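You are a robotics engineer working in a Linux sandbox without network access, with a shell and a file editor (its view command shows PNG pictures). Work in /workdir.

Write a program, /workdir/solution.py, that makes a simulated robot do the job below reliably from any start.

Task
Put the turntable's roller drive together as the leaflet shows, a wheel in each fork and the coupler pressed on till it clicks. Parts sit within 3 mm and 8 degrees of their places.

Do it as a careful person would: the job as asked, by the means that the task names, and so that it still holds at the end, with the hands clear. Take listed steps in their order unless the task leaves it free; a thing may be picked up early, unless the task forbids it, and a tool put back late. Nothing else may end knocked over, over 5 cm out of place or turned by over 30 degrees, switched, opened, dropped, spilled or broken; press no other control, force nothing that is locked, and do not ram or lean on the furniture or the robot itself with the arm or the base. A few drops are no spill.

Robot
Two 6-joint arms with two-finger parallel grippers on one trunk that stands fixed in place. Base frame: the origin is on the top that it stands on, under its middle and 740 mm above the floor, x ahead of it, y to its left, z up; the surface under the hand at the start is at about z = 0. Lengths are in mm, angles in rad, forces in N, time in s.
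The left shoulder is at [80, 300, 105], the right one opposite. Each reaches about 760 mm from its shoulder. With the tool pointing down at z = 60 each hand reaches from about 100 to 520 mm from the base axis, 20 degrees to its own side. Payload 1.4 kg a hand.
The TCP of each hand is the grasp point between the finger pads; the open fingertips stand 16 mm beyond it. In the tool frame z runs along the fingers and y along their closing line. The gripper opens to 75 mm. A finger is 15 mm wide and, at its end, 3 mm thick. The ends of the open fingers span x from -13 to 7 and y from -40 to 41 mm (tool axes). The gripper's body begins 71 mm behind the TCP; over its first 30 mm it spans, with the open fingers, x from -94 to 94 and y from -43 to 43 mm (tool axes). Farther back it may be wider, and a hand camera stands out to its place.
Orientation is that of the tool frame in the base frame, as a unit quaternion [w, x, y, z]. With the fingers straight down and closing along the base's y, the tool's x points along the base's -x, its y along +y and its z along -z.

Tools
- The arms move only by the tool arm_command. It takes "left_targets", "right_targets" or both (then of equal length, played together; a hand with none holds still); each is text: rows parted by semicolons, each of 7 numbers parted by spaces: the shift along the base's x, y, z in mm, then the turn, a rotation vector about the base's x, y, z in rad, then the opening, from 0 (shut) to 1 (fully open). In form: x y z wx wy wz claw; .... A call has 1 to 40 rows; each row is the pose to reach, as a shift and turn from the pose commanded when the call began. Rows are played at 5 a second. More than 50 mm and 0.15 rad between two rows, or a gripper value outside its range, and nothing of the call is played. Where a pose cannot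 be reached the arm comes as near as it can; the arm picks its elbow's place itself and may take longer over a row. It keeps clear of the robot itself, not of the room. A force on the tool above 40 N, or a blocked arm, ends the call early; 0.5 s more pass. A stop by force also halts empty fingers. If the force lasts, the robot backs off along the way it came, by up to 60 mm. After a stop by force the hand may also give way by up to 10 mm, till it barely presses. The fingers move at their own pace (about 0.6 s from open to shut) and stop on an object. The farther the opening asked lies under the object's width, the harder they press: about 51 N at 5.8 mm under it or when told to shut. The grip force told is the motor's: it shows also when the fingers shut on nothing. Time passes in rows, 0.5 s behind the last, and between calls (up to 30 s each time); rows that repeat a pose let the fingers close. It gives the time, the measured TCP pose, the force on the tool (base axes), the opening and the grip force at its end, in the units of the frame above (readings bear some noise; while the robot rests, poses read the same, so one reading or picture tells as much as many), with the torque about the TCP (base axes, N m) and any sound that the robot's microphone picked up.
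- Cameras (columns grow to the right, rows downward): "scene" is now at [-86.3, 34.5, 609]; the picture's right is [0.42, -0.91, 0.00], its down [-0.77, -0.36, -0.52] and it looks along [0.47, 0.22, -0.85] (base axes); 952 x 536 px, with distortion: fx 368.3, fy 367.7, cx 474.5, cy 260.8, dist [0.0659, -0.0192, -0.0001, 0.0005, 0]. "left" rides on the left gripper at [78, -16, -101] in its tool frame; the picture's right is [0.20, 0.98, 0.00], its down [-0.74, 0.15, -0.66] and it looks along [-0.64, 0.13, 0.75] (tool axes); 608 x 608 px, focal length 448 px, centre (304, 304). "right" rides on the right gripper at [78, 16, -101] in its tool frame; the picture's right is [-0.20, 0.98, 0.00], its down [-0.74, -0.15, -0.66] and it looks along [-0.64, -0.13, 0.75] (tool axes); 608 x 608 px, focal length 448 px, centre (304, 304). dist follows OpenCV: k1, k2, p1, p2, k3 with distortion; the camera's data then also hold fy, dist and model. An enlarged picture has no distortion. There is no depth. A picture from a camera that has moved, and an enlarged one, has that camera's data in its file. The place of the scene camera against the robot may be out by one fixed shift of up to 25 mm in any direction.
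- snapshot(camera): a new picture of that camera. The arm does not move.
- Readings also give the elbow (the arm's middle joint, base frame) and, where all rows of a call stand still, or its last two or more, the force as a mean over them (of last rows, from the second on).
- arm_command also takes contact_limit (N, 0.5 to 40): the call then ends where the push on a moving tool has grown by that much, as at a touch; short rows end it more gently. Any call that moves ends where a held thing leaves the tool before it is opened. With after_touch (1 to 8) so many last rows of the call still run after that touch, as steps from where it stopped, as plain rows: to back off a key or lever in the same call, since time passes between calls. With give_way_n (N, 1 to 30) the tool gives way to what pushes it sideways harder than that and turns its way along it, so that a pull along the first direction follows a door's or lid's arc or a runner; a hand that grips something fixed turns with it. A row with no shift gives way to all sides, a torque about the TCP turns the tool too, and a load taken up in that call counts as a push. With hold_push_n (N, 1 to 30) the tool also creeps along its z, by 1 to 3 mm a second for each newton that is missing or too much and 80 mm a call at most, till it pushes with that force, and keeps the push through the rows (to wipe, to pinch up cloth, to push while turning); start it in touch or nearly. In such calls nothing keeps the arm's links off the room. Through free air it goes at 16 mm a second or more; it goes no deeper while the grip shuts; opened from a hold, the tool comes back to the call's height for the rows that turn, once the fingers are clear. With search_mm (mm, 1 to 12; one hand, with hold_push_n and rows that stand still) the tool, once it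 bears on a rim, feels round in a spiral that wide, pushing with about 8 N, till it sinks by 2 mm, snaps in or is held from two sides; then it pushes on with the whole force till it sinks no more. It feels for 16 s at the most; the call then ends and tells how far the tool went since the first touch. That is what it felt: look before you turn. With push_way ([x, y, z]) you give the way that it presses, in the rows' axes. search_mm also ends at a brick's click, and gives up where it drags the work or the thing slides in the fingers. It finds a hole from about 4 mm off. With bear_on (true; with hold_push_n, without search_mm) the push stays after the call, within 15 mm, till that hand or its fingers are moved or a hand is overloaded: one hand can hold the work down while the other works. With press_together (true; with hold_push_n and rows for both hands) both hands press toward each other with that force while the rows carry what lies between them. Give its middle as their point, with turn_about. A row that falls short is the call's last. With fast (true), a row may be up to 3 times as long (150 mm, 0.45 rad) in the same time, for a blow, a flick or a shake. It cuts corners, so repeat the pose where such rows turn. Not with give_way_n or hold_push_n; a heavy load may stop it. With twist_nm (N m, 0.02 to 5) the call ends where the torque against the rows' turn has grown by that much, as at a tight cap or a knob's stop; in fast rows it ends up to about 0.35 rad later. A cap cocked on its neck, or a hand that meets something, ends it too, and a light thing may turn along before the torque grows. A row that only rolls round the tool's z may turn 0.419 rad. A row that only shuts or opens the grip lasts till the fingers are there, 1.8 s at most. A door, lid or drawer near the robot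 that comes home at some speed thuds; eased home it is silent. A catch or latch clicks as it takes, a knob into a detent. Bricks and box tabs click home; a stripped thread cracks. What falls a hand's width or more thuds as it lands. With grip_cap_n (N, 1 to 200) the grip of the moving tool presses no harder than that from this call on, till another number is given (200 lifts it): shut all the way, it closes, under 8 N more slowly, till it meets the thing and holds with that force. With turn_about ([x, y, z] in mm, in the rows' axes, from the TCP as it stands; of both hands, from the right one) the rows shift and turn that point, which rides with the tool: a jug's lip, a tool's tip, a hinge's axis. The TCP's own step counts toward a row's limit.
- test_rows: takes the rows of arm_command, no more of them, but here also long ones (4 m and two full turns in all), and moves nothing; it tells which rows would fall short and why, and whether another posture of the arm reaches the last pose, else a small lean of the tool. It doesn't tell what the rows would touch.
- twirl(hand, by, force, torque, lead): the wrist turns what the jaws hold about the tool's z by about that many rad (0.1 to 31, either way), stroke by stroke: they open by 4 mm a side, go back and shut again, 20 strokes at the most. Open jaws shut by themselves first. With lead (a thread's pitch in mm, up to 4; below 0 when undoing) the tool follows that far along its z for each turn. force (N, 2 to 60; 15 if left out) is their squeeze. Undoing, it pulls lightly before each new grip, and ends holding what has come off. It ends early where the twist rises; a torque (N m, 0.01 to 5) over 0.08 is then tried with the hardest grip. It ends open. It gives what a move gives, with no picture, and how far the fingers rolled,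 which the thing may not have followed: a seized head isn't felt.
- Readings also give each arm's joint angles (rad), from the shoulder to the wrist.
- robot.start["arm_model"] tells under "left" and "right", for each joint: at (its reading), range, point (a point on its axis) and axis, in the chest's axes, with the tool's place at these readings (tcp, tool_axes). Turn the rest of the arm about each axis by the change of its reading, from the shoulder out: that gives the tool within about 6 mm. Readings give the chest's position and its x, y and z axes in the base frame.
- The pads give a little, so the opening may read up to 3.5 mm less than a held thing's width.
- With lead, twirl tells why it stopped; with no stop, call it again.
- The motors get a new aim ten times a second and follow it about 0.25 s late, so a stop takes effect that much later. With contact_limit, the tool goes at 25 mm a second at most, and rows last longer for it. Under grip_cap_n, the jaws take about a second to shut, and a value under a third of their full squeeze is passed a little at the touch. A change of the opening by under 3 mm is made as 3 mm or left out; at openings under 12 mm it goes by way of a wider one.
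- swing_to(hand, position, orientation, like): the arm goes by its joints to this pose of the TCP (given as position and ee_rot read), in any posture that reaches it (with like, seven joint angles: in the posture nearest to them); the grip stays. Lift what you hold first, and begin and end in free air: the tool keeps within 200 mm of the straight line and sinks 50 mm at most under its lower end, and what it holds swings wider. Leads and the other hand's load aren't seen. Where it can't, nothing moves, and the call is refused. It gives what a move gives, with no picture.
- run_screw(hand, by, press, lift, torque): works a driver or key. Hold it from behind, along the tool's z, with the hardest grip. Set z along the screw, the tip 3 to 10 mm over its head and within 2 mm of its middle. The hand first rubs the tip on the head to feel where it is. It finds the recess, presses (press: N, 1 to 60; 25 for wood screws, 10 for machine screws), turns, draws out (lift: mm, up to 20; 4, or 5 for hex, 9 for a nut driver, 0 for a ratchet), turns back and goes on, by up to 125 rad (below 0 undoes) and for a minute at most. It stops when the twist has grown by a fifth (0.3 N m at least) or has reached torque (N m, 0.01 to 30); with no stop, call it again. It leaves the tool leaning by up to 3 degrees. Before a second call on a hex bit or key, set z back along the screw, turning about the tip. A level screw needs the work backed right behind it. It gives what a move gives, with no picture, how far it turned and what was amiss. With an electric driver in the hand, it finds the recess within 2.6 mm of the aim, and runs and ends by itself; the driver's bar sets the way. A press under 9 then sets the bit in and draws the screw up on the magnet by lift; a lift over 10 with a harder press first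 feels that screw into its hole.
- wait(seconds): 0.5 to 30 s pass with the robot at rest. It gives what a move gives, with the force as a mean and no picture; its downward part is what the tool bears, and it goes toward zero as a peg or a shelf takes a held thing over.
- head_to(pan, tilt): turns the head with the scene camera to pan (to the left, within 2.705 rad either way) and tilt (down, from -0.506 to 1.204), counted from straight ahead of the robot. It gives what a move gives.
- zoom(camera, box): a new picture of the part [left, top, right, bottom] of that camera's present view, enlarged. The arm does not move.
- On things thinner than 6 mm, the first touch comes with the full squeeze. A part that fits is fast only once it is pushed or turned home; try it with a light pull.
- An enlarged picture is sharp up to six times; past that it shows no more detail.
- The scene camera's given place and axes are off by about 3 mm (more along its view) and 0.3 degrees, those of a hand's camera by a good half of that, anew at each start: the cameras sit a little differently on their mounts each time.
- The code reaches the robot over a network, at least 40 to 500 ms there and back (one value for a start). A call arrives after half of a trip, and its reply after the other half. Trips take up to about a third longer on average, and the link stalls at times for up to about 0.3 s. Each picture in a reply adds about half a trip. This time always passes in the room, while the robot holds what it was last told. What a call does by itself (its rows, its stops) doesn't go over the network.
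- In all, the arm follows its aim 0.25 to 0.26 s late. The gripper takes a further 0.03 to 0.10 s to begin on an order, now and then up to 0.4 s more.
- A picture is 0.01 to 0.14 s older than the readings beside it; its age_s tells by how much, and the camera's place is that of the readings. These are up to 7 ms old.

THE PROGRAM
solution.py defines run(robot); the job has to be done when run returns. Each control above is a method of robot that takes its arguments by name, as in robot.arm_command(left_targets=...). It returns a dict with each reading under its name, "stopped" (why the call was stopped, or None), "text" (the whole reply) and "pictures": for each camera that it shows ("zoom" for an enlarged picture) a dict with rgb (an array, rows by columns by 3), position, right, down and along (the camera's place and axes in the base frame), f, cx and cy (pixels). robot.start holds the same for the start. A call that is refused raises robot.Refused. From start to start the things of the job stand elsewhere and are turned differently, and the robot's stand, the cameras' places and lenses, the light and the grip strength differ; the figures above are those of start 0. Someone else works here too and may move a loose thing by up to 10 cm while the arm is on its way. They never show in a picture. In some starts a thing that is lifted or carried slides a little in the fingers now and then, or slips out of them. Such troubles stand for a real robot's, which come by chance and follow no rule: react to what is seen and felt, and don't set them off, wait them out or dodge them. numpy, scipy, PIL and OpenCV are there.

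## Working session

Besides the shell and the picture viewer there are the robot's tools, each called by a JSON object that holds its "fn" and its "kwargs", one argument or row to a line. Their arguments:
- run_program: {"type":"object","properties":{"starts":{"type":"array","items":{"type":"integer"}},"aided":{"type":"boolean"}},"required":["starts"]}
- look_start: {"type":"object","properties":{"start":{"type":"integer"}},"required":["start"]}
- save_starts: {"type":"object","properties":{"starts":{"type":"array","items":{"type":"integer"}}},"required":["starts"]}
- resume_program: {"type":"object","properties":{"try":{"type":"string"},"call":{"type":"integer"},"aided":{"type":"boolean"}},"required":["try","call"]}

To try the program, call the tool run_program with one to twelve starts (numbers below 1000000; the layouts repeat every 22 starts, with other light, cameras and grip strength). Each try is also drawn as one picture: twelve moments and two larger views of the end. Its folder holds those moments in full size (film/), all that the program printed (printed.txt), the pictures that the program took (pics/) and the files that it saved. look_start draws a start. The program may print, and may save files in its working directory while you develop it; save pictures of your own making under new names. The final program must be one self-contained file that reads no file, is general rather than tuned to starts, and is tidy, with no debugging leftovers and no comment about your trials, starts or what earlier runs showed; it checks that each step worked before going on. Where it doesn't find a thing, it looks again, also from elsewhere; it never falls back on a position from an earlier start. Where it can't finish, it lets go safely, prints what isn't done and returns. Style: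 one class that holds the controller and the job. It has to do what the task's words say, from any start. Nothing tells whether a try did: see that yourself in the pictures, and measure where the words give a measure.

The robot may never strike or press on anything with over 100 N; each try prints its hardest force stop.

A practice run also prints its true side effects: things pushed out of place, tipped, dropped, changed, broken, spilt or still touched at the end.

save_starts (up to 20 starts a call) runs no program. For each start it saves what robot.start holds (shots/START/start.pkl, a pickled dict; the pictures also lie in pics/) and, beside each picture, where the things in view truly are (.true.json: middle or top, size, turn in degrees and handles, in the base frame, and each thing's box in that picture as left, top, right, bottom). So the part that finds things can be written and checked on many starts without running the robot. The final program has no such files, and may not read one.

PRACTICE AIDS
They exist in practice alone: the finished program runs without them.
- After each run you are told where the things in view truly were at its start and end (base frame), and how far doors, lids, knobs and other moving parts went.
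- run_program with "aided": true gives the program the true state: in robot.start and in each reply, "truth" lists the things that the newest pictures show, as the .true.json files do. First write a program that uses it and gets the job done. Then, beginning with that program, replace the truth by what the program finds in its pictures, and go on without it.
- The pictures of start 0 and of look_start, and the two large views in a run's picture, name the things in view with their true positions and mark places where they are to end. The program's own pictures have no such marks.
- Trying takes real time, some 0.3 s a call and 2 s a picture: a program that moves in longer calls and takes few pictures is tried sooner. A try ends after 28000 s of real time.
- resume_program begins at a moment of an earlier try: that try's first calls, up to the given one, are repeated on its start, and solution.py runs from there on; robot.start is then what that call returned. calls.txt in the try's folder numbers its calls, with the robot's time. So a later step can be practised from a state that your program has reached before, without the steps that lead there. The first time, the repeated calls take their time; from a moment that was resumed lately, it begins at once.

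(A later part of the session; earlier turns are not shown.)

```bash
cd /workdir; cat src/a_geometry.py src/b_vision.py
```

```text
"""Puts the turntable's roller drive together: guide over the boss, a wheel in each fork, coupler on the shaft.

The scene camera finds the parts. Every grasp and every insertion is then steered by the hand's own camera,
which measures the held part and its place from the same spot, by fitting their outlines to its pictures.
Lengths are in mm, forces in N; a pose is a 4x4 matrix, in the base frame unless its name says otherwise.
"""
import re
from contextlib import suppress
from itertools import product
from types import SimpleNamespace as Record

import cv2
import numpy as np
from numpy.linalg import inv, norm
from scipy.spatial.transform import Rotation


# ---------------------------------------------------------------- poses

def frame(rotation, at=(0, 0, 0)):
    """The pose, or stack of poses, with this rotation matrix and origin."""
    rotation, at = np.asarray(rotation, float), np.asarray(at, float)
    pose = np.zeros(np.broadcast_shapes(rotation.shape[:-2], at.shape[:-1]) + (4, 4))
    pose[..., :3, :3], pose[..., :3, 3], pose[..., 3, 3] = rotation, at, 1
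    return pose


def shift(x=0, y=0, z=0):
    return frame(np.eye(3), np.stack(np.broadcast_arrays(x, y, z), -1))


def turn(axis, degrees):
    """A turn, or a stack of turns, about "x", "y" or "z"."""
    vector = np.multiply.outer(np.radians(degrees), np.eye(3)["xyz".index(axis)])
    return frame(Rotation.from_rotvec(vector).as_matrix())


def carry(pose, points):
    return points @ np.swapaxes(pose[..., :3, :3], -1, -2) + pose[..., None, :3, 3]


def difference(goal, pose):
    """The shift and the rotation vector that take `pose` to `goal`."""
    rotation = goal[..., :3, :3] @ np.swapaxes(pose[..., :3, :3], -1, -2)
    return np.concatenate([goal[..., :3, 3] - pose[..., :3, 3], Rotation.from_matrix(rotation).as_rotvec()], -1)


def moved(pose, step):
    """The pose after a shift and a turn about its own origin."""
    return frame(Rotation.from_rotvec(step[3:]).as_matrix() @ pose[:3, :3], pose[:3, 3] + step[:3])


def pairs(first, second):
    """Every pose of the first stack followed by every pose of the second."""
    return (np.reshape(first, (-1, 1, 4, 4)) @ second).reshape(-1, 4, 4)


def angle(cosine):
    return np.degrees(np.arccos(np.clip(cosine, -1, 1)))


def heading(pose):
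    return np.degrees(np.arctan2(pose[1, 0], pose[0, 0]))


# ---------------------------------------------------------------- shapes, each a list of convex solids

def block(xs, ys, zs):
    return np.array(list(product(xs, ys, zs)), float)


def lathe(*profile, sides=40):
    """The solid that the (radius, height) points sweep round z."""
    around = np.arange(sides) * 2 * np.pi / sides
    return np.vstack([np.c_[r * np.cos(around), r * np.sin(around), np.full(sides, z)] for r, z in profile])


def placed(poses, solids):
    return [carry(pose, solid) for pose in np.reshape(poses, (-1, 4, 4)) for solid in solids]


def guide_arm():
    solids = [block((18, 72), (-5.8, 5.8), (2.1, 7.05))]
    solids += [block((70.55, 89.35), (side * 10.8, side * 13.45), (2.1, 4.2)) for side in (1, -1)]
    for bar in ((70.55, 73.85), (86.05, 89.35)):
        solids.append(block(bar, (-10.4, 10.4), (2.1, 7.8)))
        prong = np.vstack([block(bar, (2.65, 6.85), (7, 12.25)), block(bar, (4.25, 6.85), (14.7,))])
        solids += [prong, prong * (1, -1, 1)]
    return solids


def fingers(opening):
    """Both fingers, in the tool's frame."""
    sections = [np.array([[back, inner, z], [front, inner, z], [ridge, outer, z], [.6 * back + .1 * ridge, outer, z]])
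                for z, back, front, ridge, inner, outer in
                ((16, -5.8, 6.3, 4.75, 0, 2.5), (15, -7.4, 7, 5.45, 0, 3), (-10.8, -29.3, 8.5, 5.9, .6, 7.25),
                 (-45, -60, 11, 8.4, 3.1, 19.1), (-70, -65, 13, 5.1, 3.1, 30.4))]
    return [(np.vstack(sections[a:b]) + (0, opening / 2, 0)) * (1, side, 1)
            for side in (1, -1) for a, b in ((0, 3), (2, 4), (3, 5))]


THIRDS = turn("z", [0, 120, 240])
DOWN = turn("y", 180)
FORKS = THIRDS @ shift(79.95, 0, -2)    # where the wheels sit, in the guide's frame
FLOOR = 34                          # the floor of the plinth's dish, over the table
PINCH = shift(0.5, 0, 11.5)         # where a held part's origin lies, in the tool's frame
LOBE = np.vstack([block((0,), (-2.5, 2.5), (10, 17.8)), block((15,), (-4.8, 4.8), (10, 17.8))])
STUB = lathe((2.25, 5.3), (2.25, 10.25), (1.95, 10.55), sides=16)

# A kind of thing: `skin` lists its solids by tone, `blob` gives the radii of its core and of the ring of
# background round it, and `rests` the ways in which it can lie, the usual one first. A part's origin is where the fingers pinch it.
GUIDE = Record(
    name="roller guide", width=39.9, squeeze=25, axis="z", tone="brown", blob=(19, 34), enough=0.6, likeness=THIRDS,
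    reach=90, tip_floor=9.5, spread=(0.5, 0.3, 0.3), stages=((32, (3, 3, 3)), (19, (1.2, 1.2, 2))),
    skin=[("brown", placed(shift(z=-13), [lathe((19.85, 0), (19.85, 15.45), (19.35, 15.95))]
                          + placed(THIRDS, guide_arm())))],
    rests=[turn("z", np.arange(0, 120, 5))])
WHEEL = Record(
    name="wheel", width=22, squeeze=25, axis="x", tone="black", blob=(7, 22), enough=0.6, likeness=turn("z", [0, 180]),
    reach=12, tip_floor=2.5, spread=(1.2, 90, 2), stages=((26, (2.5, 2.5, 3)), (16.5, (0.45, 1.2, 1.6))),
    skin=[("black", placed(turn("y", 90), [lathe((10, -5.32), (11, -4.32), (11, 4.32), (10, 5.32))])),
          ("cream", placed(turn("y", 90), [STUB])), ("cream", placed(turn("y", -90), [STUB]))],
    rests=[turn("z", np.arange(0, 180, 20)), turn("z", np.arange(0, 360, 30)) @ turn("y", 56)])
COUPLER = Record(
    name="coupler", width=34, squeeze=45, axis="z", tone="yellow", blob=(13, 30), enough=0.45, likeness=THIRDS,
    reach=18, tip_floor=2, spread=(1.2, 2, 2), stages=((22, (2.5, 2.5, 3)), (12.5, (0.55, 0.55, 1.6))),
    skin=[("gold", placed(shift(z=-7), [lathe((16.7, 0), (17, .3), (17, 10.7), (16.7, 11))]
                          + placed(THIRDS, [LOBE]))),
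          ("relief", placed(shift(z=-7) @ THIRDS, [LOBE[1::2] * (1.015, 1.05, 0.985)]))],
    rests=[turn("z", np.arange(0, 120, 15)), turn("z", np.arange(0, 120, 15)) @ DOWN,
           pairs(turn("z", np.arange(0, 360, 30)) @ turn("y", 90), turn("z", [0, 60]))])
PLINTH = Record(
    name="plinth",
    skin=[("inside", [lathe((75, 0), sides=120)]), ("track", [lathe((85, -.01), sides=120)]),
          ("white", [block(np.linspace(-115, 115, 12), np.linspace(-115, 115, 12), (2, 4.8))])])
LEAFLET = Record(
    name="leaflet",
    skin=[("white", [np.vstack([block((x,), np.linspace(-210, 210, 9), (z,))
                                for x, z in zip(np.linspace(0, 152, 6), np.linspace(0, 263, 6))]),
                     block((0, 192), np.linspace(-210, 210, 9), (0,))])])


def solids_of(kind):
    return [solid for _, solids in kind.skin for solid in solids]


def underside(kind, pose):
    """The height of the thing's lowest point."""
    return carry(pose, np.vstack(solids_of(kind)))[..., 2].min(-1)


def squared(wheel, up):
    """The same wheel, spun about its axle till its z points as nearly along `up` as it can."""
    axle = wheel[:3, 0]
    across = np.cross(up, axle) / norm(np.cross(up, axle))
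    return frame(np.c_[axle, across, np.cross(axle, across)], wheel[:3, 3])


# ---------------------------------------------------------------- pictures

CELL = 3
TABLE_GRID = np.moveaxis(np.mgrid[-200:800:CELL, -850:850:CELL, :1][..., 0], 0, -1).astype(float)


def colours(rgb):
    """Warmth, greenness and lightness, as logarithms, so that a shadow changes only the last."""
    red, green, blue = np.moveaxis(np.log(rgb + 4.0), -1, 0)
    return red - blue, green - (red + blue) / 2, (red + green + blue) / 3


def make_view(picture, camera, white):
    """A picture ready for measuring.

    Each tone is an image of which at least one channel rises by 1 or more on what has that colour."""
    rgb, middle = picture["rgb"], np.array([picture["cx"], picture["cy"]]) - 0.5
    hidden = np.zeros(rgb.shape[:2], np.uint8)
    if "dist" in picture:
        lens, ideal = (np.array([[picture["f"], 0, middle[0]], [0, picture[fy], middle[1]], [0, 0, 1]])
                       for fy in ("fy", "f"))
        rgb, lit = (cv2.undistort(image, lens, np.array(picture["dist"]), None, ideal) for image in (rgb, hidden + 255))
        hidden[lit < 255] = 1
    rgb = cv2.GaussianBlur(rgb.astype(np.float32), (0, 0), 0.8)
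    warm, green, light = colours(rgb)
    warm, green = cv2.GaussianBlur(warm, (0, 0), 0.7) - float(white[0]), green - float(white[1])
    brown, gold = np.clip(warm / 0.5, -0.2, 1.4), (warm + 2 * green) / 0.6
    track, relief = (warm - 0.6 * light) / 0.2, (light + warm) / 0.12
    tones = {"brown": [brown, brown - 0.9 * light], "yellow": [(1.5 * gold - 1.75).clip(0, 1.3)],
             "gold": [gold.clip(-1.2, 2.4)], "relief": [relief, -relief], "blue": [-warm / 0.57],
             "black": [-light / 0.6 - np.abs(warm + 0.05) / 0.35], "cream": [light / 0.6],
             "white": [light / 1.5 - np.abs(warm) / 0.5], "track": [track], "inside": [-track]}
    return Record(camera=camera, focal=picture["f"], middle=middle, bulge=picture.get("dist", [0])[0],
                  rgb=rgb, tones={tone: np.dstack(channels) for tone, channels in tones.items()}, hidden=hidden)


def in_camera(view, points):
    return (points - view.camera[:3, 3]) @ view.camera[:3, :3]


def project(view, points):
    local = in_camera(view, points)
    return local[..., :2] / np.maximum(local[..., 2:], 1) * view.focal + view.middle


def magnification(view, pose):
    """Pixels to the mm at that place."""
    return view.focal / max(in_camera(view, pose[:3, 3])[2], 60)


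def sample(image, pixels, outside=None):
    """The image at these pixels; beyond its border, `outside` or else the nearest value."""
    if not pixels.size:
        return np.zeros(pixels.shape[:-1] + image.shape[2:], image.dtype)
    border = dict(borderMode=cv2.BORDER_REPLICATE) if outside is None else dict(borderValue=outside)
    grid = np.clip(pixels, -3e4, 3e4).astype(np.float32).reshape(len(pixels), -1, 2)
    return cv2.remap(image, grid, None, cv2.INTER_LINEAR, **border).reshape(pixels.shape[:-1] + image.shape[2:])


def hulls(view, solids, pose):
    """For each solid, the corners of its outline, as points of the solid and as pixels."""
    for solid in solids:
        solid = solid[in_camera(view, carry(pose, solid))[:, 2] > 25]
        if len(solid) > 2:
            pixels = project(view, carry(pose, solid))
            order = cv2.convexHull(pixels.astype(np.float32), returnPoints=False)[:, 0]
            yield solid[order], pixels[order]


def shadow(view, solids, pose, margin=0):
    """The pixels that the solids cover, widened by a margin in mm."""
    mask, width = np.zeros_like(view.hidden), int(2 * margin * magnification(view, pose))
    for _, pixels in hulls(view, solids, pose):
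        corners = np.round(pixels * 16).astype(np.int32)
        cv2.fillConvexPoly(mask, corners, 1, shift=4)
        if width:
            cv2.polylines(mask, [corners], True, 1, width, shift=4)
    return mask


def without(view, solids, pose, margin=1):
    """The view with these solids marked as hiding what is behind them."""
    return Record(**{**vars(view), "hidden": view.hidden | shadow(view, solids, pose, margin)})


def outline(view, kind, pose, spacing=4):
    """For each tone of the thing: points on the visible outline, and the outward normals in the picture."""
    hidden, found = view.hidden, []
    for tone, solids in sorted(kind.skin, key=lambda part: norm(in_camera(view, carry(pose, np.vstack(part[1])).mean(0)))):
        points, normals = [np.zeros((0, 3))], [np.zeros((0, 2))]
        for corners, pixels in hulls(view, solids, pose):
            sides, ahead = np.roll(pixels, -1, 0) - pixels, np.roll(corners, -1, 0) - corners
            lengths = norm(sides, axis=1) + 1e-9
            along = np.arange(spacing / 2, lengths.sum(), spacing)
            side = np.searchsorted(np.cumsum(lengths), along)
            points.append(corners[side] + ahead[side] * (1 - (np.cumsum(lengths)[side] - along) / lengths[side])[:, None])
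            normals.append(sides[side, ::-1] * (1, -1) / lengths[side, None])
        points, normals = np.vstack(points), np.vstack(normals)
        pixels, own = project(view, carry(pose, points)), shadow(view, solids, pose)
        shown = sample(hidden, pixels, outside=1) == 0
        points, normals, pixels = points[shown], normals[shown], pixels[shown]
        free = (sample(own | view.hidden, pixels[:, None] + normals[:, None] * [[2], [4]], outside=1) == 0).all(1)
        found.append((tone, points[free], normals[free]))
        if kind is not PLINTH:
            hidden = hidden | own
    return found


def strength(tone, rise):
    """How well a rise of the tone suits an edge. The track is faint, so that a steep rise is something else."""
    return np.minimum(rise, 2.6 - rise if tone in ("track", "inside") else 1.3).clip(-1, 1.3)


def edges(view, tone, pixels, normals, reach):
    """How far along each normal the thing's edge lies, to a fraction of a pixel, and whether there is one."""
    steps = np.arange(-reach - 3, reach + 4.0)
    total = np.cumsum(sample(view.tones[tone], pixels[:, None] + steps[:, None] * normals[:, None]), 1)
    total = np.pad(total, ((0, 0), (1, 0), (0, 0)))
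    rise = (total[:, 3:-4] - total[:, :-7] - total[:, 7:] + total[:, 4:-3]).max(2) / 3
    peak = rise >= cv2.dilate(rise, np.ones((1, 7)))
    score = np.where(peak, strength(tone, rise), -1)
    best = np.argmax(score * np.exp(-0.5 * (steps[3:-3] / reach) ** 2), 1)
    offset, across = steps[3:-3][best], np.arange(-3, 3.1, 0.5)
    for _ in range(2):
        profile = sample(view.rgb, pixels[:, None] + (offset[:, None] + across)[..., None] * normals[:, None])
        profile = profile - profile[:, -2:].mean(1, keepdims=True)
        jump = profile[:, :2].mean(1, keepdims=True)
        share = (profile * jump).sum(2) / ((jump ** 2).sum(2) + 1e-6)
        offset = offset + np.clip((share.clip(0, 1).mean(1) - 0.5) * 6.5, -1.5, 1.5)
    return offset, score[np.arange(len(best)), best] > 0.4


def fit(views, kind, pose, slack, tilt, reach=3.0):
    """Moves the pose till the thing's outline lies on the edges in the views.

    `slack` (mm) and `tilt` (degrees) tell how far the pose may be off, along and about its own axes.
    Returns the pose and the share of the outline that the pictures bear out."""
    axes = np.kron(np.eye(2), pose[:3, :3])
    spread = np.r_[np.broadcast_to(slack, 3), np.radians(np.broadcast_to(tilt, 3))]
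    prior, guess = axes @ np.diag(spread ** -2.0) @ axes.T, pose
    for span in (reach, reach, reach / 2, reach / 3, min(reach / 4, 0.7), 0.5):
        marks, count = [], 0
        for view in views:
            pixel_span = max(2, int(span * magnification(view, pose)))
            for tone, points, normals in outline(view, kind, pose):
                if len(points):
                    pixels = project(view, carry(pose, points))
                    offset, good = edges(view, tone, pixels, normals, pixel_span)
                    marks.append((view, points[good], (pixels + offset[:, None] * normals)[good], normals[good],
                                  max(0.7, pixel_span / 4), 2.5 if tone == "relief" else 1))
                    count += len(points)
        if sum(len(mark[1]) for mark in marks) < 10:
            return guess, 0.0
        for _ in range(4):
            rows, misses, weights = [], [], []
            for view, points, targets, normals, tolerance, softness in marks:
                points = carry(pose, points)
                local = in_camera(view, points)
                slope = np.c_[normals, -(normals * local[:, :2]).sum(1) / local[:, 2]] * view.focal / local[:, 2:]
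                slope = slope @ view.camera[:3, :3].T
                rows.append(np.c_[slope, np.cross(points - pose[:3, 3], slope)] / softness)
                misses.append(((targets - project(view, points)) * normals).sum(1) / softness)
                weights.append(1 / (1 + (misses[-1] / tolerance) ** 2))
            rows, misses, weights = np.vstack(rows), np.concatenate(misses), np.concatenate(weights)
            weighted = rows.T * weights * min(8, 200 / len(rows))
            pose = moved(pose, np.linalg.solve(weighted @ rows + prior,
                                               weighted @ misses + prior @ difference(guess, pose)))
    return pose, (weights > 0.4).sum() / count


def match(view, kind, poses, span, step):
    """Slides each pose over the level round it; returns them at their best places, the best first."""
    slide = np.arange(-span, span + step / 2, step)
    slides = block(slide, slide, (0,))
    results = []
    for pose in poses:
        total, scale = np.zeros(len(slides)), magnification(view, pose)
        parts = outline(view, kind, pose, max(2, step * scale))
        for tone, points, normals in parts:
            pixels = project(view, carry(pose, points) + slides[:, None])
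            inner, outer = (sample(view.tones[tone], pixels + side * max(1.2, 0.8 * step * scale) * normals)
                            for side in (-1, 1))
            total += (strength(tone, (inner - outer).max(2)) * (sample(view.hidden, pixels, outside=1) == 0)).sum(1)
        count = sum(len(points) for _, points, _ in parts)
        results.append((total.max() / (count + 5), shift(*slides[total.argmax()]) @ pose))
    return [pose for _, pose in sorted(results, key=lambda result: -result[0])]


def recognise(view, kind, place, level):
    """The pose of a part that lies near the place, and how well the picture bears it out."""
    ray = (view.camera[:3, 3] - place) / norm(view.camera[:3, 3] - place)
    depths, pose, support = shift(*np.outer(ray, np.arange(-15, 16, 5))), None, -1
    for rests in kind.rests:
        for trial in match(view, kind, shift(*place[:2], level - underside(kind, rests)) @ rests, 12, 1.5)[:3]:
            for guess in match(view, kind, depths @ trial, 3, 0.75)[:4] if support < 0.8 else ():
                pose, support = max((pose, support), fit([view], kind, guess, 8, 6), key=lambda result: result[1])
        if support > kind.enough:
            break
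    wide = Record(**{**vars(view), "middle": view.middle + 300, "hidden": np.pad(view.hidden * 0, 300)})
    shown, whole = (sum(len(points) for _, points, _ in outline(part, kind, pose)) for part in (view, wide))
    return pose, support * min(1, shown / (0.55 * whole + 1)) * (abs(underside(kind, pose) - level) < 45)


def plan_view(view, tone, height):
    """The tone and its visibility on a grid over the table, as if all that is seen lay at that height."""
    pixels = project(view, TABLE_GRID + (0, 0, height))
    return sample(view.tones[tone], pixels)[..., 0], np.float32(sample(view.hidden, pixels, outside=1) == 0)


def bare_table(view, within=np.inf):
    """The cells of the grid that the view shows as bare table, within that distance of the camera."""
    blue, shown = plan_view(view, "blue", 0)
    bare = np.uint8((blue > 0.6) & (shown > 0) & (norm(TABLE_GRID - view.camera[:3, 3], axis=-1) < within))
    return cv2.morphologyEx(bare, cv2.MORPH_OPEN, np.ones((9, 9)))


def room_in(cells):
    """How far each of the cells lies from their border."""
    return cv2.distanceTransform(np.pad(cells, 1), cv2.DIST_L2, 5)[1:-1, 1:-1] * CELL


def blobs(view, kind, level):
    """Places on that level where a patch of the part's tone and size stands alone, the clearest first."""
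    tone, shown = plan_view(view, kind.tone, level + 10)
    core, ring = kind.blob
    x, y = np.mgrid[-45:46:CELL, -45:46:CELL]
    radius, sector = np.hypot(x, y), np.floor(np.arctan2(y, x) * 3 / np.pi) % 6

    def mean(image, area):
        kernel = np.float32(area / area.sum())
        cover = cv2.filter2D(shown, -1, kernel)
        return np.where(cover > 0.4, cv2.filter2D(image * shown, -1, kernel) / np.maximum(cover, 0.4), np.nan)

    band = np.abs(radius - ring) <= 1.5 * CELL
    inner = mean(tone, radius <= core)
    contrast = np.nan_to_num(inner - mean(tone, band))
    alone = np.nan_to_num(inner - np.fmax.reduce([mean(tone, band & (sector == k)) for k in range(6)]))
    peaks = (contrast > 0.4) & (contrast >= cv2.dilate(contrast, np.ones((2 * core // CELL + 1,) * 2)))
    if level == 0:
        peaks &= mean(plan_view(view, "blue", 10)[0], band) > 0.3
    return (TABLE_GRID[peaks] + (0, 0, level + 10))[np.argsort(-(alone + 0.2 * contrast)[peaks])]
```

```bash
cd /workdir; cat src/c_arms.py src/d_control.py
```

```text
# ---------------------------------------------------------------- arms

JOINTS = [0, 1, 3, 4, 5, 6]
FRICTION_LAG = np.array([4.5, 10, 9, 9.5, 9, 6]) / 1000        # rad, by which a moving joint trails its command
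TREMOR = FRICTION_LAG * (1, 1, -1, 1, 1, 1)
STRAIGHTEST_ELBOW = 0.3
FULL_OPENING = 75
HOVER = 50

# Obstacles are upright boxes: a pose, the half sizes, and a radius by which the box grows sideways.
MAST = [(shift(z=40), (0, 0, 40), 62), (shift(z=90), (0, 0, 17), 40), (turn("y", -8), (0, 0, 650), 22)]
ARM_BASES = [(shift(60, y), half, radius) for y in (300, -300) for half, radius in (((0, 0, 115), 48), ((17, 100, 48), 19))]


def make_arm(start, side):
    """An arm's kinematics and its state.

    A posture is its joint readings plus their estimated errors, `bias`; `trim` is added to commands against sag.
    `shunned` lists postures that the robot would not take."""
    model, picture = start["arm_model"][side], start["pictures"][side]
    axes, chest = np.array(model["axis"])[JOINTS], np.array(start["chest position"])
    tool = frame(Rotation.from_quat(np.roll(start[side + "_ee_rot"], -1)).as_matrix(), start[side + "_position"])
    limits = np.array(model["range"])[JOINTS].T
    limits[0, 2] = STRAIGHTEST_ELBOW
    return Record(side=side, axes=axes / norm(axes, axis=1)[:, None], points=np.array(model["point"])[JOINTS] + chest,
                  zero=np.array(model["at"])[JOINTS], limits=limits, shunned=np.zeros((0, 6)),
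                  tool=frame(Rotation.from_matrix(np.transpose(model["tool_axes"])).as_matrix(), model["tcp"] + chest),
                  eye=inv(tool) @ camera_pose(picture), calibrated=False,
                  bias=np.zeros(6), trim=np.array([0, -0.004, 0, 0, 0, 0]), doubt=np.eye(6) * np.radians(1.5) ** 2,
                  reading=None, command=None, push=0, width=FULL_OPENING, opening=FULL_OPENING, load=None)


def camera_pose(picture):
    axes = np.transpose([picture["right"], picture["down"], picture["along"]])
    return frame(Rotation.from_matrix(axes).as_matrix(), picture["position"])


def links(arm, postures):
    """How each link has moved from where the arm's model has it."""
    frames = [np.eye(4)]
    for axis, point, change in zip(arm.axes, arm.points, np.transpose(postures - arm.zero)):
        rotation = Rotation.from_rotvec(np.multiply.outer(change, axis)).as_matrix()
        frames.append(frames[-1] @ frame(rotation, point - rotation @ point))
    return frames[1:]


def posture_of(arm):
    return arm.reading + arm.bias


def tool_of(arm, postures=None):
    return links(arm, posture_of(arm) if postures is None else postures)[-1] @ arm.tool


def jacobian(arm, frames, point):
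    """The shift and turn of a point that rides with the tool, for a turn of each joint."""
    columns = []
    for link, axis, pivot in zip(frames, arm.axes, arm.points):
        axis = link[..., :3, :3] @ axis
        columns.append(np.concatenate([np.cross(axis, point - carry(link, pivot[None])[..., 0, :]), axis], -1))
    return np.stack(columns, -1)


def solve(arm, tools, postures=None):
    """Postures for a stack of tool poses, and by how much each falls short (a degree counts as 3.5 mm)."""
    low, high = arm.limits + arm.bias + [[0.03], [-0.03]]
    if postures is None:
        out = carry(tools, np.array([[-44.0, 0, 0]]))[:, 0] - arm.points[0]
        bearing = np.arctan2(out[:, 1], out[:, 0])
        roll = (np.arctan2(-tools[:, 0, 1], tools[:, 1, 1]) - bearing + np.pi) % (2 * np.pi) - np.pi
        postures = np.c_[-bearing, np.tile([0.5, 1.5, 1.1, np.pi / 2], (len(tools), 1)), roll]
    scale = np.r_[1, 1, 1, 200, 200, 200]
    for _ in range(15):
        postures = np.clip(postures, low, high)
        frames = links(arm, postures)
        now = frames[-1] @ arm.tool
        miss = difference(tools, now) * scale
        if np.abs(miss).max() < 0.02:
            break
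        slopes = jacobian(arm, frames, now[:, :3, 3]) * scale[:, None]
        back = np.swapaxes(slopes, 1, 2)
        step = np.linalg.solve(back @ slopes + 10 * np.eye(6), back @ miss[..., None])[..., 0]
        postures = postures + step / np.maximum(1, np.abs(step).max(1, keepdims=True) / 0.5)
    return np.clip(postures, low, high), norm(miss, axis=1)


def miss_of(arm, goal, leeway):
    """How far the pinch is from its goal, in units of the leeway along the tool's axes."""
    pinch = tool_of(arm) @ PINCH
    miss = difference(goal @ PINCH, pinch)
    return np.hypot(norm(miss[:3] @ pinch[:3, :3] / leeway), norm(miss[3:]) / 0.06)


def arm_spheres(arm, postures):
    """Spheres that cover the gripper's body, its camera, the wrist and the forearm: centres and radii."""
    frames = links(arm, postures)
    hand = np.array([(x, y, -86, 26) for x in (-72, -44, -16) for y in (-24, 24)]
                    + [(-44, 0, -125, 33), (-44, 0, -165, 33), (30, 0, -108, 14), (*arm.eye[:3, 3], 19)])
    forearm = arm.points[2] + np.outer([0.2, 0.45, 0.7, 1], arm.points[3] - arm.points[2])
    centres = [carry(frames[5] @ arm.tool, hand[:, :3]), carry(frames[3], arm.points[4:5] + 20 * arm.axes[4]),
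               carry(frames[2], forearm)]
    return np.concatenate(centres, -2), np.r_[hand[:, 3], 42, 70, 60, 50, 42]


def finger_points(opening):
    """Points along the fingers' edges, in the tool's frame."""
    corners = np.vstack(fingers(opening))
    return np.unique(np.vstack([corners] + [piece[-4:] * share + piece[-8:-4] * (1 - share)
                                            for piece in fingers(opening) for share in (0.33, 0.67)]), axis=0)


def gaps(points, obstacles):
    """Each point's distance from the nearest obstacle."""
    nearest = np.inf
    for pose, half, radius in obstacles:
        beyond = np.maximum(np.abs((points - pose[:3, 3]) @ pose[:3, :3]) - half, 0)
        sideways = np.maximum(np.hypot(beyond[..., 0], beyond[..., 1]) - radius, 0)
        nearest = np.minimum(nearest, np.hypot(sideways, beyond[..., 2]))
    return nearest


def skew(kind, held):
    """By how many degrees a part, posed in the tool's frame, is turned from the way in which it is best held.

    A wheel's twist between the pads counts double."""
    if kind is WHEEL:
        return np.hypot(90 - angle(held[..., 2, 0]), 2 * (90 - angle(held[..., 1, 0])))
    return angle(-held[..., 2, 2])


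def nearness(postures, others):
    """For each posture, how many of the others lie close to it."""
    return np.exp(-(((postures[..., None, :] - others) / (0.2, 0.2, 0.2, 0.2, 0.2, 0.4)) ** 2).sum(-1)).sum(-1)


def lean(tools):
    return angle(-tools[..., 2, 2])


STEPS = [(GUIDE, 0), (WHEEL, 0), (WHEEL, 1), (WHEEL, 2), (COUPLER, 0)]
MOST_SKEW = 17
MOST_PUSH = 31


class Assembler:
    """The controller and the job. A step that goes wrong raises RuntimeError and is tried afresh."""

    def __init__(self, robot):
        self.robot = robot
        self.arms = [make_arm(robot.start, side) for side in ("left", "right")]
        self.main = self.arms[0]
        self.white = {}
        for camera, picture in robot.start["pictures"].items():
            warm, green, _ = colours(cv2.blur(picture["rgb"], (5, 5)))
            known, tint = (warm < np.percentile(warm, 20), 0.58) if camera == "scene" else (np.s_[540:600, 150:500], 0.06)
            self.white[camera] = np.median(warm[known]) + tint, np.median(green[known])
        self.scene_error = np.eye(4)
        self.plinth = self.leaflet = None
        self.guide = shift(z=13)            # the seated guide's pose in the plinth's frame
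        self.seated = set()                 # the steps whose parts were seen in their places
        self.clicked = self.setback = self.unsure = False
        self.read(robot.start)

    # ------------------------------------------------------------ moving

    def read(self, reply):
        for arm in self.arms:
            arm.reading = np.array(reply[arm.side + "_joint angles"])[JOINTS]
            arm.width, arm.push = reply[arm.side + "_grip_width"], reply[arm.side + "_wrist_force"][2]
        for sound in re.findall("snap|click|pop", str(reply.get("heard"))):
            self.clicked = sound != "pop"

    def rows_for(self, arm, steps):
        text = "; ".join(" ".join(f"{value:.5f}" for value in (*step, arm.opening / FULL_OPENING)) for step in steps)
        return {arm.side + "_targets": text}

    def steps_to(self, arm, commands):
        """Rows count from the last command. When that is not known, a swing on the spot sets it anew."""
        if arm.command is None:
            here, arm.command = tool_of(arm, arm.reading), arm.reading
            with suppress(self.robot.Refused):
                self.read(self.robot.swing_to(
                    hand=arm.side, position=here[:3, 3].tolist(), like=np.insert(arm.reading, 2, 0).tolist(),
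                    orientation=np.roll(Rotation.from_matrix(here[:3, :3]).as_quat(), 1).tolist()))
        return difference(tool_of(arm, commands), tool_of(arm, arm.command))

    def send(self, arm, steps, end, **options):
        """Plays rows up to the command `end`, and checks that the arm got there with what it held."""
        reply = self.robot.arm_command(**self.rows_for(arm, steps), **options)
        self.read(reply)
        trouble = reply["stopped"] or ("out of reach" if "out of reach" in reply["text"] else None)
        arm.command = None if trouble else end
        if trouble:
            self.read(self.robot.wait(seconds=1))
        if arm.load and arm.width < arm.load.kind.width - 8:
            name, arm.load, arm.command = arm.load.kind.name, None, None
            raise RuntimeError(f"the {name} slipped out of the fingers")
        if trouble:
            arm.shunned = np.vstack([arm.shunned, posture_of(arm)])
            raise RuntimeError(f"the {arm.side} arm was stopped: {trouble}")

    def drive(self, arm, postures):
        """Commands these postures, one a row."""
        for first in range(0, len(postures), 40):
            commands = postures[first:first + 40] - arm.bias + arm.trim
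            self.send(arm, self.steps_to(arm, commands), commands[-1])

    def allowed(self, arm, postures):
        """Asks the robot how many of these postures it would take, before it keeps clear of itself."""
        steps = self.steps_to(arm, postures - arm.bias + arm.trim)
        short = re.search(r"short: row (\d+)", self.robot.test_rows(**self.rows_for(arm, steps))["text"])
        return int(short[1]) - 1 if short else len(postures)

    def follow(self, arm, postures, pace=12):
        """Moves through the postures at `pace` mm a row. Each joint's command leads it by what friction holds back."""
        path = [posture_of(arm)]
        for posture in postures:
            step = difference(tool_of(arm, posture), tool_of(arm, path[-1]))
            rows = max(norm(step[:3]) / pace, norm(step[3:]) / 0.08, np.abs(posture - path[-1]).max() / 0.08)
            path += list(np.linspace(path[-1], posture, int(rows) + 2)[1:])
        self.drive(arm, path[1:] + np.clip(np.diff(path, axis=0) / 0.001, -1, 1) * FRICTION_LAG)

    def posture_for(self, arm, goal):
        postures, short = solve(arm, goal[None], posture_of(arm)[None])
        if short[0] > 10:
            raise RuntimeError(f"the {arm.side} arm cannot reach its goal")
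        return postures[0]

    def ease(self, arm, goal):
        """A slow, short move with a slight tremor that dies away, so that friction leaves no joint short of its aim.

        Returns what the joints still lack."""
        end = self.posture_for(arm, goal)
        rows = min(int(norm((goal - tool_of(arm))[:3, 3]) / 0.8) + 1, 29)
        path = np.vstack([np.linspace(posture_of(arm), end, rows + 1)[1:], np.tile(end, (11, 1))])
        tremor = np.outer(np.r_[np.ones(rows), np.linspace(1, 0.1, 10), 0] * (-1) ** np.arange(rows + 11), TREMOR)
        size = next((size for size in (2.8, 1.6) if self.allowed(arm, path + size * tremor) == len(path)), 1)
        self.drive(arm, path + size * tremor)
        return end - posture_of(arm)

    def reach(self, arm, goal, leeway):
        """A straight move through free air, eased in if the readings put the pinch outside the leeway of its goal."""
        if miss_of(arm, goal, (4, 4, 4)) > 1:
            self.follow(arm, [self.posture_for(arm, goal)])
        if miss_of(arm, goal, leeway) > 1:
            lack = self.ease(arm, goal)
            arm.trim = np.clip(arm.trim + 0.5 * lack, -0.02, 0.02)

    def rise(self, arm, height):
        self.follow(arm, solve(arm, shift(z=[height]) @ tool_of(arm), posture_of(arm)[None])[0])

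    def grip(self, arm, opening, **options):
        arm.opening = opening
        self.send(arm, np.zeros((2, 6)), arm.command, **options)

    # ------------------------------------------------------------ planning

    def crowding(self, arm, postures, opening, passing=False):
        """How near the arm comes to things in each posture: 0 with room to spare, 1 in touch."""
        tips = finger_points(opening)
        obstacles = MAST + ARM_BASES + [(shift(z=22 * passing - 500), (2000, 2000, 500), 0)]
        if self.plinth is not None:
            base = shift(*self.plinth[:2, 3]) @ turn("z", heading(self.plinth))
            obstacles += [(base, (115, 115, FLOOR), 0), (base, (0, 0, FLOOR + 25), 12)]
            obstacles += [(base, (0, 0, FLOOR + 22), 110), (base, (0, 0, FLOOR + 34), 20)] * passing
        if self.leaflet is not None:
            obstacles.append((self.leaflet @ turn("y", 30) @ shift(60, 0, 152), (65, 215, 157), 0))
        for other in self.arms:
            if other is not arm:
                obstacles += [(shift(*centre), (0, 0, radius + 12), radius + 12)
                              for centre, radius in zip(*arm_spheres(other, posture_of(other)))]
        if arm.load and passing:
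            tips = np.vstack([tips, carry(arm.load.held, np.vstack(solids_of(arm.load.kind))[::7])])
        centres, radii = arm_spheres(arm, postures)
        margins = 16 if passing else np.interp(tips[:, 2], (-30, 10), (12, 2))
        return np.maximum((1 - gaps(carry(tool_of(arm, postures), tips), obstacles) / margins).max(1),
                          (1 - (gaps(centres, obstacles) - radii) / 26).max(1)).clip(0)

    def rate(self, arm, tools, opening, hover=HOVER):
        """How awkward it is to come down on each tool pose (infinite if impossible), and the postures above them."""
        low, short = solve(arm, tools)
        high, short_above = solve(arm, shift(z=hover) @ tools, low)
        costs = np.full(len(tools), np.inf)
        fine = (short < 0.5) & (short_above < 10)
        if fine.any():
            low = low[fine]
            play = np.abs(low[:, None] - arm.bias - arm.limits).min((1, 2))
            crowd = self.crowding(arm, np.vstack([low, high[fine]]), opening).reshape(2, -1).max(0)
            cost = lean(tools[fine]) ** 2 / 20 + 60 * crowd ** 2 + 200 * (0.2 - play).clip(0) + low[:, 5] ** 2
            costs[fine] = np.where((crowd < 0.62) & (play > 0.06), cost + 40 * nearness(low, arm.shunned), np.inf)
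        return costs, high

    def routes(self, arm, goal):
        """Routes to a posture, which rise and draw the hand in by several amounts, and their costs."""
        ends = np.array([posture_of(arm), goal])
        tools = tool_of(arm, ends)
        out = carry(tools, np.array([[-44.0, 0, -165]]))[:, 0] - arm.points[0]
        radii = norm(out[:, :2], axis=1)
        routes = []
        for extra, radius, rolls in product((0, 20, 45, 75), (1000, 320, 250, 200, 160), ((0, 1), (0, 0), (1, 1))):
            up = shift(z=np.maximum(tools[:, 2, 3], tools[:, 2, 3].min() + extra) - tools[:, 2, 3]) @ tools
            inward = np.minimum(radius / radii - 1, 0)
            routes.append(np.vstack([up, shift(*(out[:, :2] * inward[:, None]).T) @ up]))
        count = len(routes)
        vias = solve(arm, np.vstack(routes), np.tile(ends, (2 * count, 1)))[0].reshape(count, 4, 6)
        vias[1::3, 3, 5], vias[2::3, 2, 5] = vias[1::3, 2, 5], vias[2::3, 3, 5]
        corners = np.concatenate([np.tile(ends[0], (count, 1, 1)), vias[:, [0, 2, 3, 1]], np.tile(goal, (count, 1, 1))], 1)
        shares = np.r_[np.linspace(0, 1, 3)[1:], np.linspace(1, 2, 7)[1:], np.linspace(2, 3, 13)[1:],
                       np.linspace(3, 4, 7)[1:], np.linspace(4, 5, 3)[1:]]
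        blend = np.array([np.interp(shares, range(6), row) for row in np.eye(6)]).T
        paths = (blend @ corners).reshape(-1, 6)
        poses = tool_of(arm, paths)
        poses[:, 2, 3] = (tool_of(arm, corners.reshape(-1, 6))[:, 2, 3].reshape(count, 6) @ blend.T).ravel()
        paths = solve(arm, poses, paths)[0].reshape(count, -1, 6)
        crowd = self.crowding(arm, paths[:, 1:-2].reshape(-1, 6), arm.width, passing=True).reshape(count, -1).max(1)
        length = np.abs(np.diff(corners, axis=1)) @ (1, 1, 1, 0.5, 0.5, 0.3)
        return paths, np.where(crowd < 0.85, length.sum(1) + 12 * crowd ** 2, np.inf)

    def travel(self, arm, goal, beyond=()):
        """Goes to a posture if the robot allows a route, and then the postures `beyond`; tells whether it did."""
        paths, costs = self.routes(arm, goal)
        costs += 4 * nearness(paths, arm.shunned).max(1)
        while np.isfinite(costs).any():
            path = paths[np.argmin(costs)]
            taken = self.allowed(arm, np.vstack([path, *beyond]))
            if taken == len(path) + len(beyond):
                route = [posture_of(arm)]
                for posture in path:
                    if np.abs(posture - route[-1]).max() > 0.04:
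                        route.append(posture)
                self.follow(arm, route[1:-1] + [goal], pace=18 if arm.load else 35)
                return True
            if taken >= len(path) - 1:
                break
            costs[nearness(paths, path[taken]).max(1) > 0.8] = np.inf
        return False

    def visit(self, arm, tools, hover=HOVER, extra=0):
        """Travels to above the least awkward of the tool poses that the robot would go down to; returns which it is."""
        costs, postures = self.rate(arm, tools, arm.width, hover)
        costs, lows = costs + extra, solve(arm, tools, postures)[0]
        around = shift([0, 2, -2, 0, 0], [0, 0, 0, 2, -2], [hover / 2, -2, -2, -2, -2])
        for _ in range(min(40, np.isfinite(costs).sum())):
            best = np.argmin(costs)
            beyond = solve(arm, around @ tools[best], np.tile(lows[best], (5, 1)))[0]
            if self.travel(arm, postures[best], [*beyond, lows[best] + TREMOR, lows[best] - TREMOR] if hover else ()):
                return best
            arm.shunned = np.vstack([arm.shunned, lows[best]])
            costs += 40 * nearness(lows, lows[best])
            costs[best] = np.inf
        raise RuntimeError(f"the {arm.side} arm has no clear posture for its next step")

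    def park(self, arm, bearing=15):
        """Draws the hand in, on a bearing in degrees that counts outward from straight ahead."""
        spot = shift(*arm.points[0, :2]) @ turn("z", [bearing * np.sign(arm.points[0, 1])]) @ shift(170, 0, 125)
        goal = solve(arm, spot @ DOWN)[0][0]
        if np.abs(goal - posture_of(arm)).max() > 0.1 and not self.travel(arm, goal):
            raise RuntimeError(f"the {arm.side} arm has no clear way back")
```

```bash
cd /workdir; cat src/e_seeing.py
```

```text
    # ------------------------------------------------------------ looking

    def picture(self, arm=None, box=None):
        """A view from an arm's camera, in which its fingers count as hiding things, or else from the scene camera."""
        camera = arm.side if arm else "scene"
        reply = self.robot.zoom(camera=camera, box=box) if box else self.robot.snapshot(camera=camera)
        picture = reply["pictures"]["zoom" if box else camera]
        if not arm:
            return make_view(picture, self.scene_error @ camera_pose(picture), self.white[camera])
        view = make_view(picture, tool_of(arm) @ arm.eye, self.white[camera])
        view = without(view, [block((-40, 40), (19, 40), (50,))], view.camera, 0)
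        return without(view, fingers(arm.width), tool_of(arm)) if arm.calibrated else view

    def close_up(self, view, arm, place, radius):
        """An enlarged view of what lies within the radius of a place in the view."""
        size = np.array(view.hidden.shape[::-1])
        half = np.clip(radius * magnification(view, shift(*place)), size[1] / 12, size[1] / 2) * size / size[1]
        middle = project(view, place) - view.middle
        middle = middle * (1 + view.bulge * (middle ** 2).sum() / view.focal ** 2) + view.middle
        middle = np.clip(middle, half, size - half)
        return self.picture(arm, [int(value) for value in (*(middle - half), *(middle + half))])

    def calibrate(self, arm):
        """Finds where the hand's camera truly sits, from its view of the open fingers."""
        tool, view = tool_of(arm), self.picture(arm)
        views = [view, self.close_up(view, arm, carry(tool, np.array([[-5.0, 0, 0]]))[0], 50)]
        seen, support = fit(views, Record(skin=[("black", fingers(arm.width))]), tool, 2, 0.1, reach=4)
        if support < 0.4:
            raise RuntimeError(f"the {arm.side} camera does not make out the fingers")
        arm.eye, arm.calibrated = inv(seen) @ tool @ arm.eye, True

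    def learn(self, arm, pose, too_high, spread):
        """Corrects the joint readings by a thing that is known to lie level; returns the correction for its pose.

        `spread` tells how exactly its height (mm) and its slopes about its own x and y (degrees) were measured."""
        before = tool_of(arm)
        slopes = jacobian(arm, links(arm, posture_of(arm)), pose[:3, 3])
        slopes = np.vstack([slopes[2], pose[:3, :2].T @ slopes[3:]])
        miss = np.r_[-too_high, pose[:3, :2].T @ np.cross(pose[:3, 2], (0, 0, 1))]
        doubt = arm.doubt + np.eye(6) * np.radians(0.1) ** 2
        noise = np.diag(np.r_[spread[0], np.radians(spread[1:])] ** 2)
        gain = doubt @ slopes.T @ inv(slopes @ doubt @ slopes.T + noise)
        arm.bias, arm.doubt = arm.bias + gain @ miss, doubt - gain @ slopes @ doubt
        return tool_of(arm) @ inv(before)

    def see_plinth(self, arm, search=False):
        """Measures the plinth, and the guide on it, with the hand's camera; returns the view."""
        view = self.picture(arm)
        bare = without(view, solids_of(arm.load.kind), tool_of(arm) @ arm.load.held, 3) if arm.load else view
        pose, support = (self.plinth, 0) if search else fit([bare], PLINTH, self.plinth, 4, 1.5, reach=4)
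        if support < 0.55:
            trials = match(bare, PLINTH, shift(z=np.arange(-15, 16, 5)) @ self.plinth, 40, 2.5)[:3]
            pose, support = max((fit([bare], PLINTH, trial, 8, 4, reach=8) for trial in trials), key=lambda r: r[1])
            if support < 0.45:
                self.plinth = None
                raise RuntimeError("the plinth is not where it was seen")
        correction = self.learn(arm, pose, pose[2, 3] - FLOOR, (0.3, 0.15, 0.15))
        view.camera = bare.camera = correction @ view.camera
        self.plinth = correction @ pose
        return view

    def supports(self, view):
        """The plinth's top and the table, each with a view in which all else is hidden, the seated parts too."""
        if self.leaflet is not None:
            view = without(view, solids_of(LEAFLET), self.leaflet, 8)
        for seat in self.plinth @ self.guide @ FORKS[self.filled()]:
            view = without(view, [lathe((14, -12), (14, 12))], seat, 2)
        top = shadow(view, solids_of(PLINTH)[2:], self.plinth)
        return [(FLOOR, Record(**{**vars(view), "hidden": view.hidden | (1 - top)})),
                (0, Record(**{**vars(view), "hidden": view.hidden | top}))]

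    def spot(self, kind, view, arm=None, near=None):
        """The pose of a loose part of that kind in the view, or None."""
        places = [place for level, part in self.supports(view) for place in blobs(part, kind, level)[:4 if level == 0 else 2]]
        if near is not None:
            places = sorted((place for place in places if norm(place[:2] - near[:2]) < 150),
                            key=lambda place: norm(place[:2] - near[:2]))
        for place in places:
            close = self.close_up(view, arm, place, kind.reach + 20)
            pose, support = recognise(close, kind, place, place[2] - 10)
            taken = self.plinth @ self.guide @ FORKS[self.filled()] if kind is WHEEL else []
            if support > kind.enough and all(norm((pose - seat)[:2, 3]) > 24 for seat in taken):
                return pose
        return None

    def survey(self, pan):
        """The scene camera's view, with the head turned that far toward the working arm's side."""
        self.read(self.robot.head_to(pan=pan * np.sign(self.main.points[0, 1]), tilt=1.05))
        return self.picture()

    def lookouts(self):
        """Views, and the arms that take them. The working hand goes wherever the most table is still unseen."""
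        arm, other = sorted(self.arms, key=lambda arm: arm is not self.main)
        span = norm(TABLE_GRID[..., :2] - arm.points[0, :2], axis=-1)
        open_ground = gaps(TABLE_GRID, ARM_BASES + MAST + [
            (self.plinth, (115, 115, 50), 15), (self.leaflet @ shift(200), (200, 210, 50), 15)]) > 0
        bare = np.zeros(span.shape, np.uint8)
        for count in range(10):
            if count or self.setback:
                view = self.picture(arm)
                yield view, arm
                bare |= bare_table(view, 380)
            self.park(other, -45 if count % 6 > 2 else 15)
            for pan in (0.3, -0.55, 0.9) if count % 3 == 0 else (0.3,):
                view = self.survey(pan)
                yield view, None
                bare |= bare_table(view)
            table = cv2.fillConvexPoly(bare * 0, cv2.convexHull(cv2.findNonZero(np.uint8(room_in(bare) > 30))), 1)
            worth = cv2.GaussianBlur(np.float32(open_ground * table * (1 - bare)), (0, 0), 45 / CELL)
            worth *= (room_in(table) > 70) * (span > 120) * (span < 450)
            worth /= 400 + norm(TABLE_GRID[..., :2] - tool_of(arm)[:2, 3], axis=-1)
            place = TABLE_GRID.reshape(-1, 3)[worth.argmax()]
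            open_ground &= norm(TABLE_GRID - place, axis=-1) > 80
            with suppress(RuntimeError):
                self.look_at(arm, place[:2])

    def look_at(self, arm, place):
        """Brings the hand to where its camera looks down on a place."""
        aside = np.array([0, -70, 70])
        tools = pairs(shift(*place, 130) @ turn("z", np.arange(0, 360, 15)), shift(-20, aside) @ DOWN)
        self.visit(arm, tools, 0, np.tile(np.abs(aside) / 3, 24))

    def find_plinth(self):
        """Finds the plinth and the leaflet behind it, and has the nearer arm take a close look."""
        for bearing, pan in product((None, 15, -45), (0.3, -0.3)):
            for arm in self.arms if bearing is not None else ():
                self.park(arm, bearing)
            view = self.survey(pan)
            trials = [pose for y in (-280, 0, 280) for pose in
                      match(view, PLINTH, shift(300, y, FLOOR) @ turn("z", np.arange(0, 90, 9)), 150, 6)[:2]]
            pose, support = max((fit([view], PLINTH, trial, 25, (0.3, 0.3, 8), reach=8) for trial in trials), key=lambda r: r[1])
            if support > 0.55:
                break
        else:
            raise RuntimeError("the plinth is not to be seen")
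        drop = shift(z=FLOOR - pose[2, 3])
        self.scene_error, view.camera, pose = drop @ self.scene_error, drop @ view.camera, drop @ pose
        bare = without(view, solids_of(PLINTH), pose, 5)
        trials = [trial for y in (-80, 40, 160) for trial in
                  match(bare, LEAFLET, shift(pose[0, 3] + 190, pose[1, 3] + y) @ turn("z", np.arange(-60, 61, 6)), 66, 6)[:2]]
        self.leaflet = max((fit([bare], LEAFLET, trial, (10, 30, 0.5), (0.3, 0.3, 5), reach=8) for trial in trials),
                           key=lambda r: r[1])[0]
        self.plinth = pose = pose @ turn("z", 90 * round((heading(self.leaflet) - heading(pose)) / 90))
        arm = self.main = min(self.arms, key=lambda arm: norm(arm.points[0, :2] - pose[:2, 3]))
        self.look_at(arm, pose[:2, 3])
        if not arm.calibrated:
            self.calibrate(arm)
        self.see_plinth(arm, search=True)
        slip = shift(*(self.plinth - pose)[:2, 3])
        self.scene_error, self.leaflet = slip @ self.scene_error, slip @ self.leaflet

    def find(self, kind):
        """Looks for a loose part, with the scene camera and then with the hands' cameras."""
        for view, arm in self.lookouts():
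            pose = self.spot(kind, view, arm)
            if pose is not None:
                ray, height = pose[:3, 3] - view.camera[:3, 3], underside(kind, pose)
                return shift(*(ray * (FLOOR * (height > FLOOR / 2) - height) / ray[2])) @ pose
        raise RuntimeError(f"no loose {kind.name} is to be seen")
```

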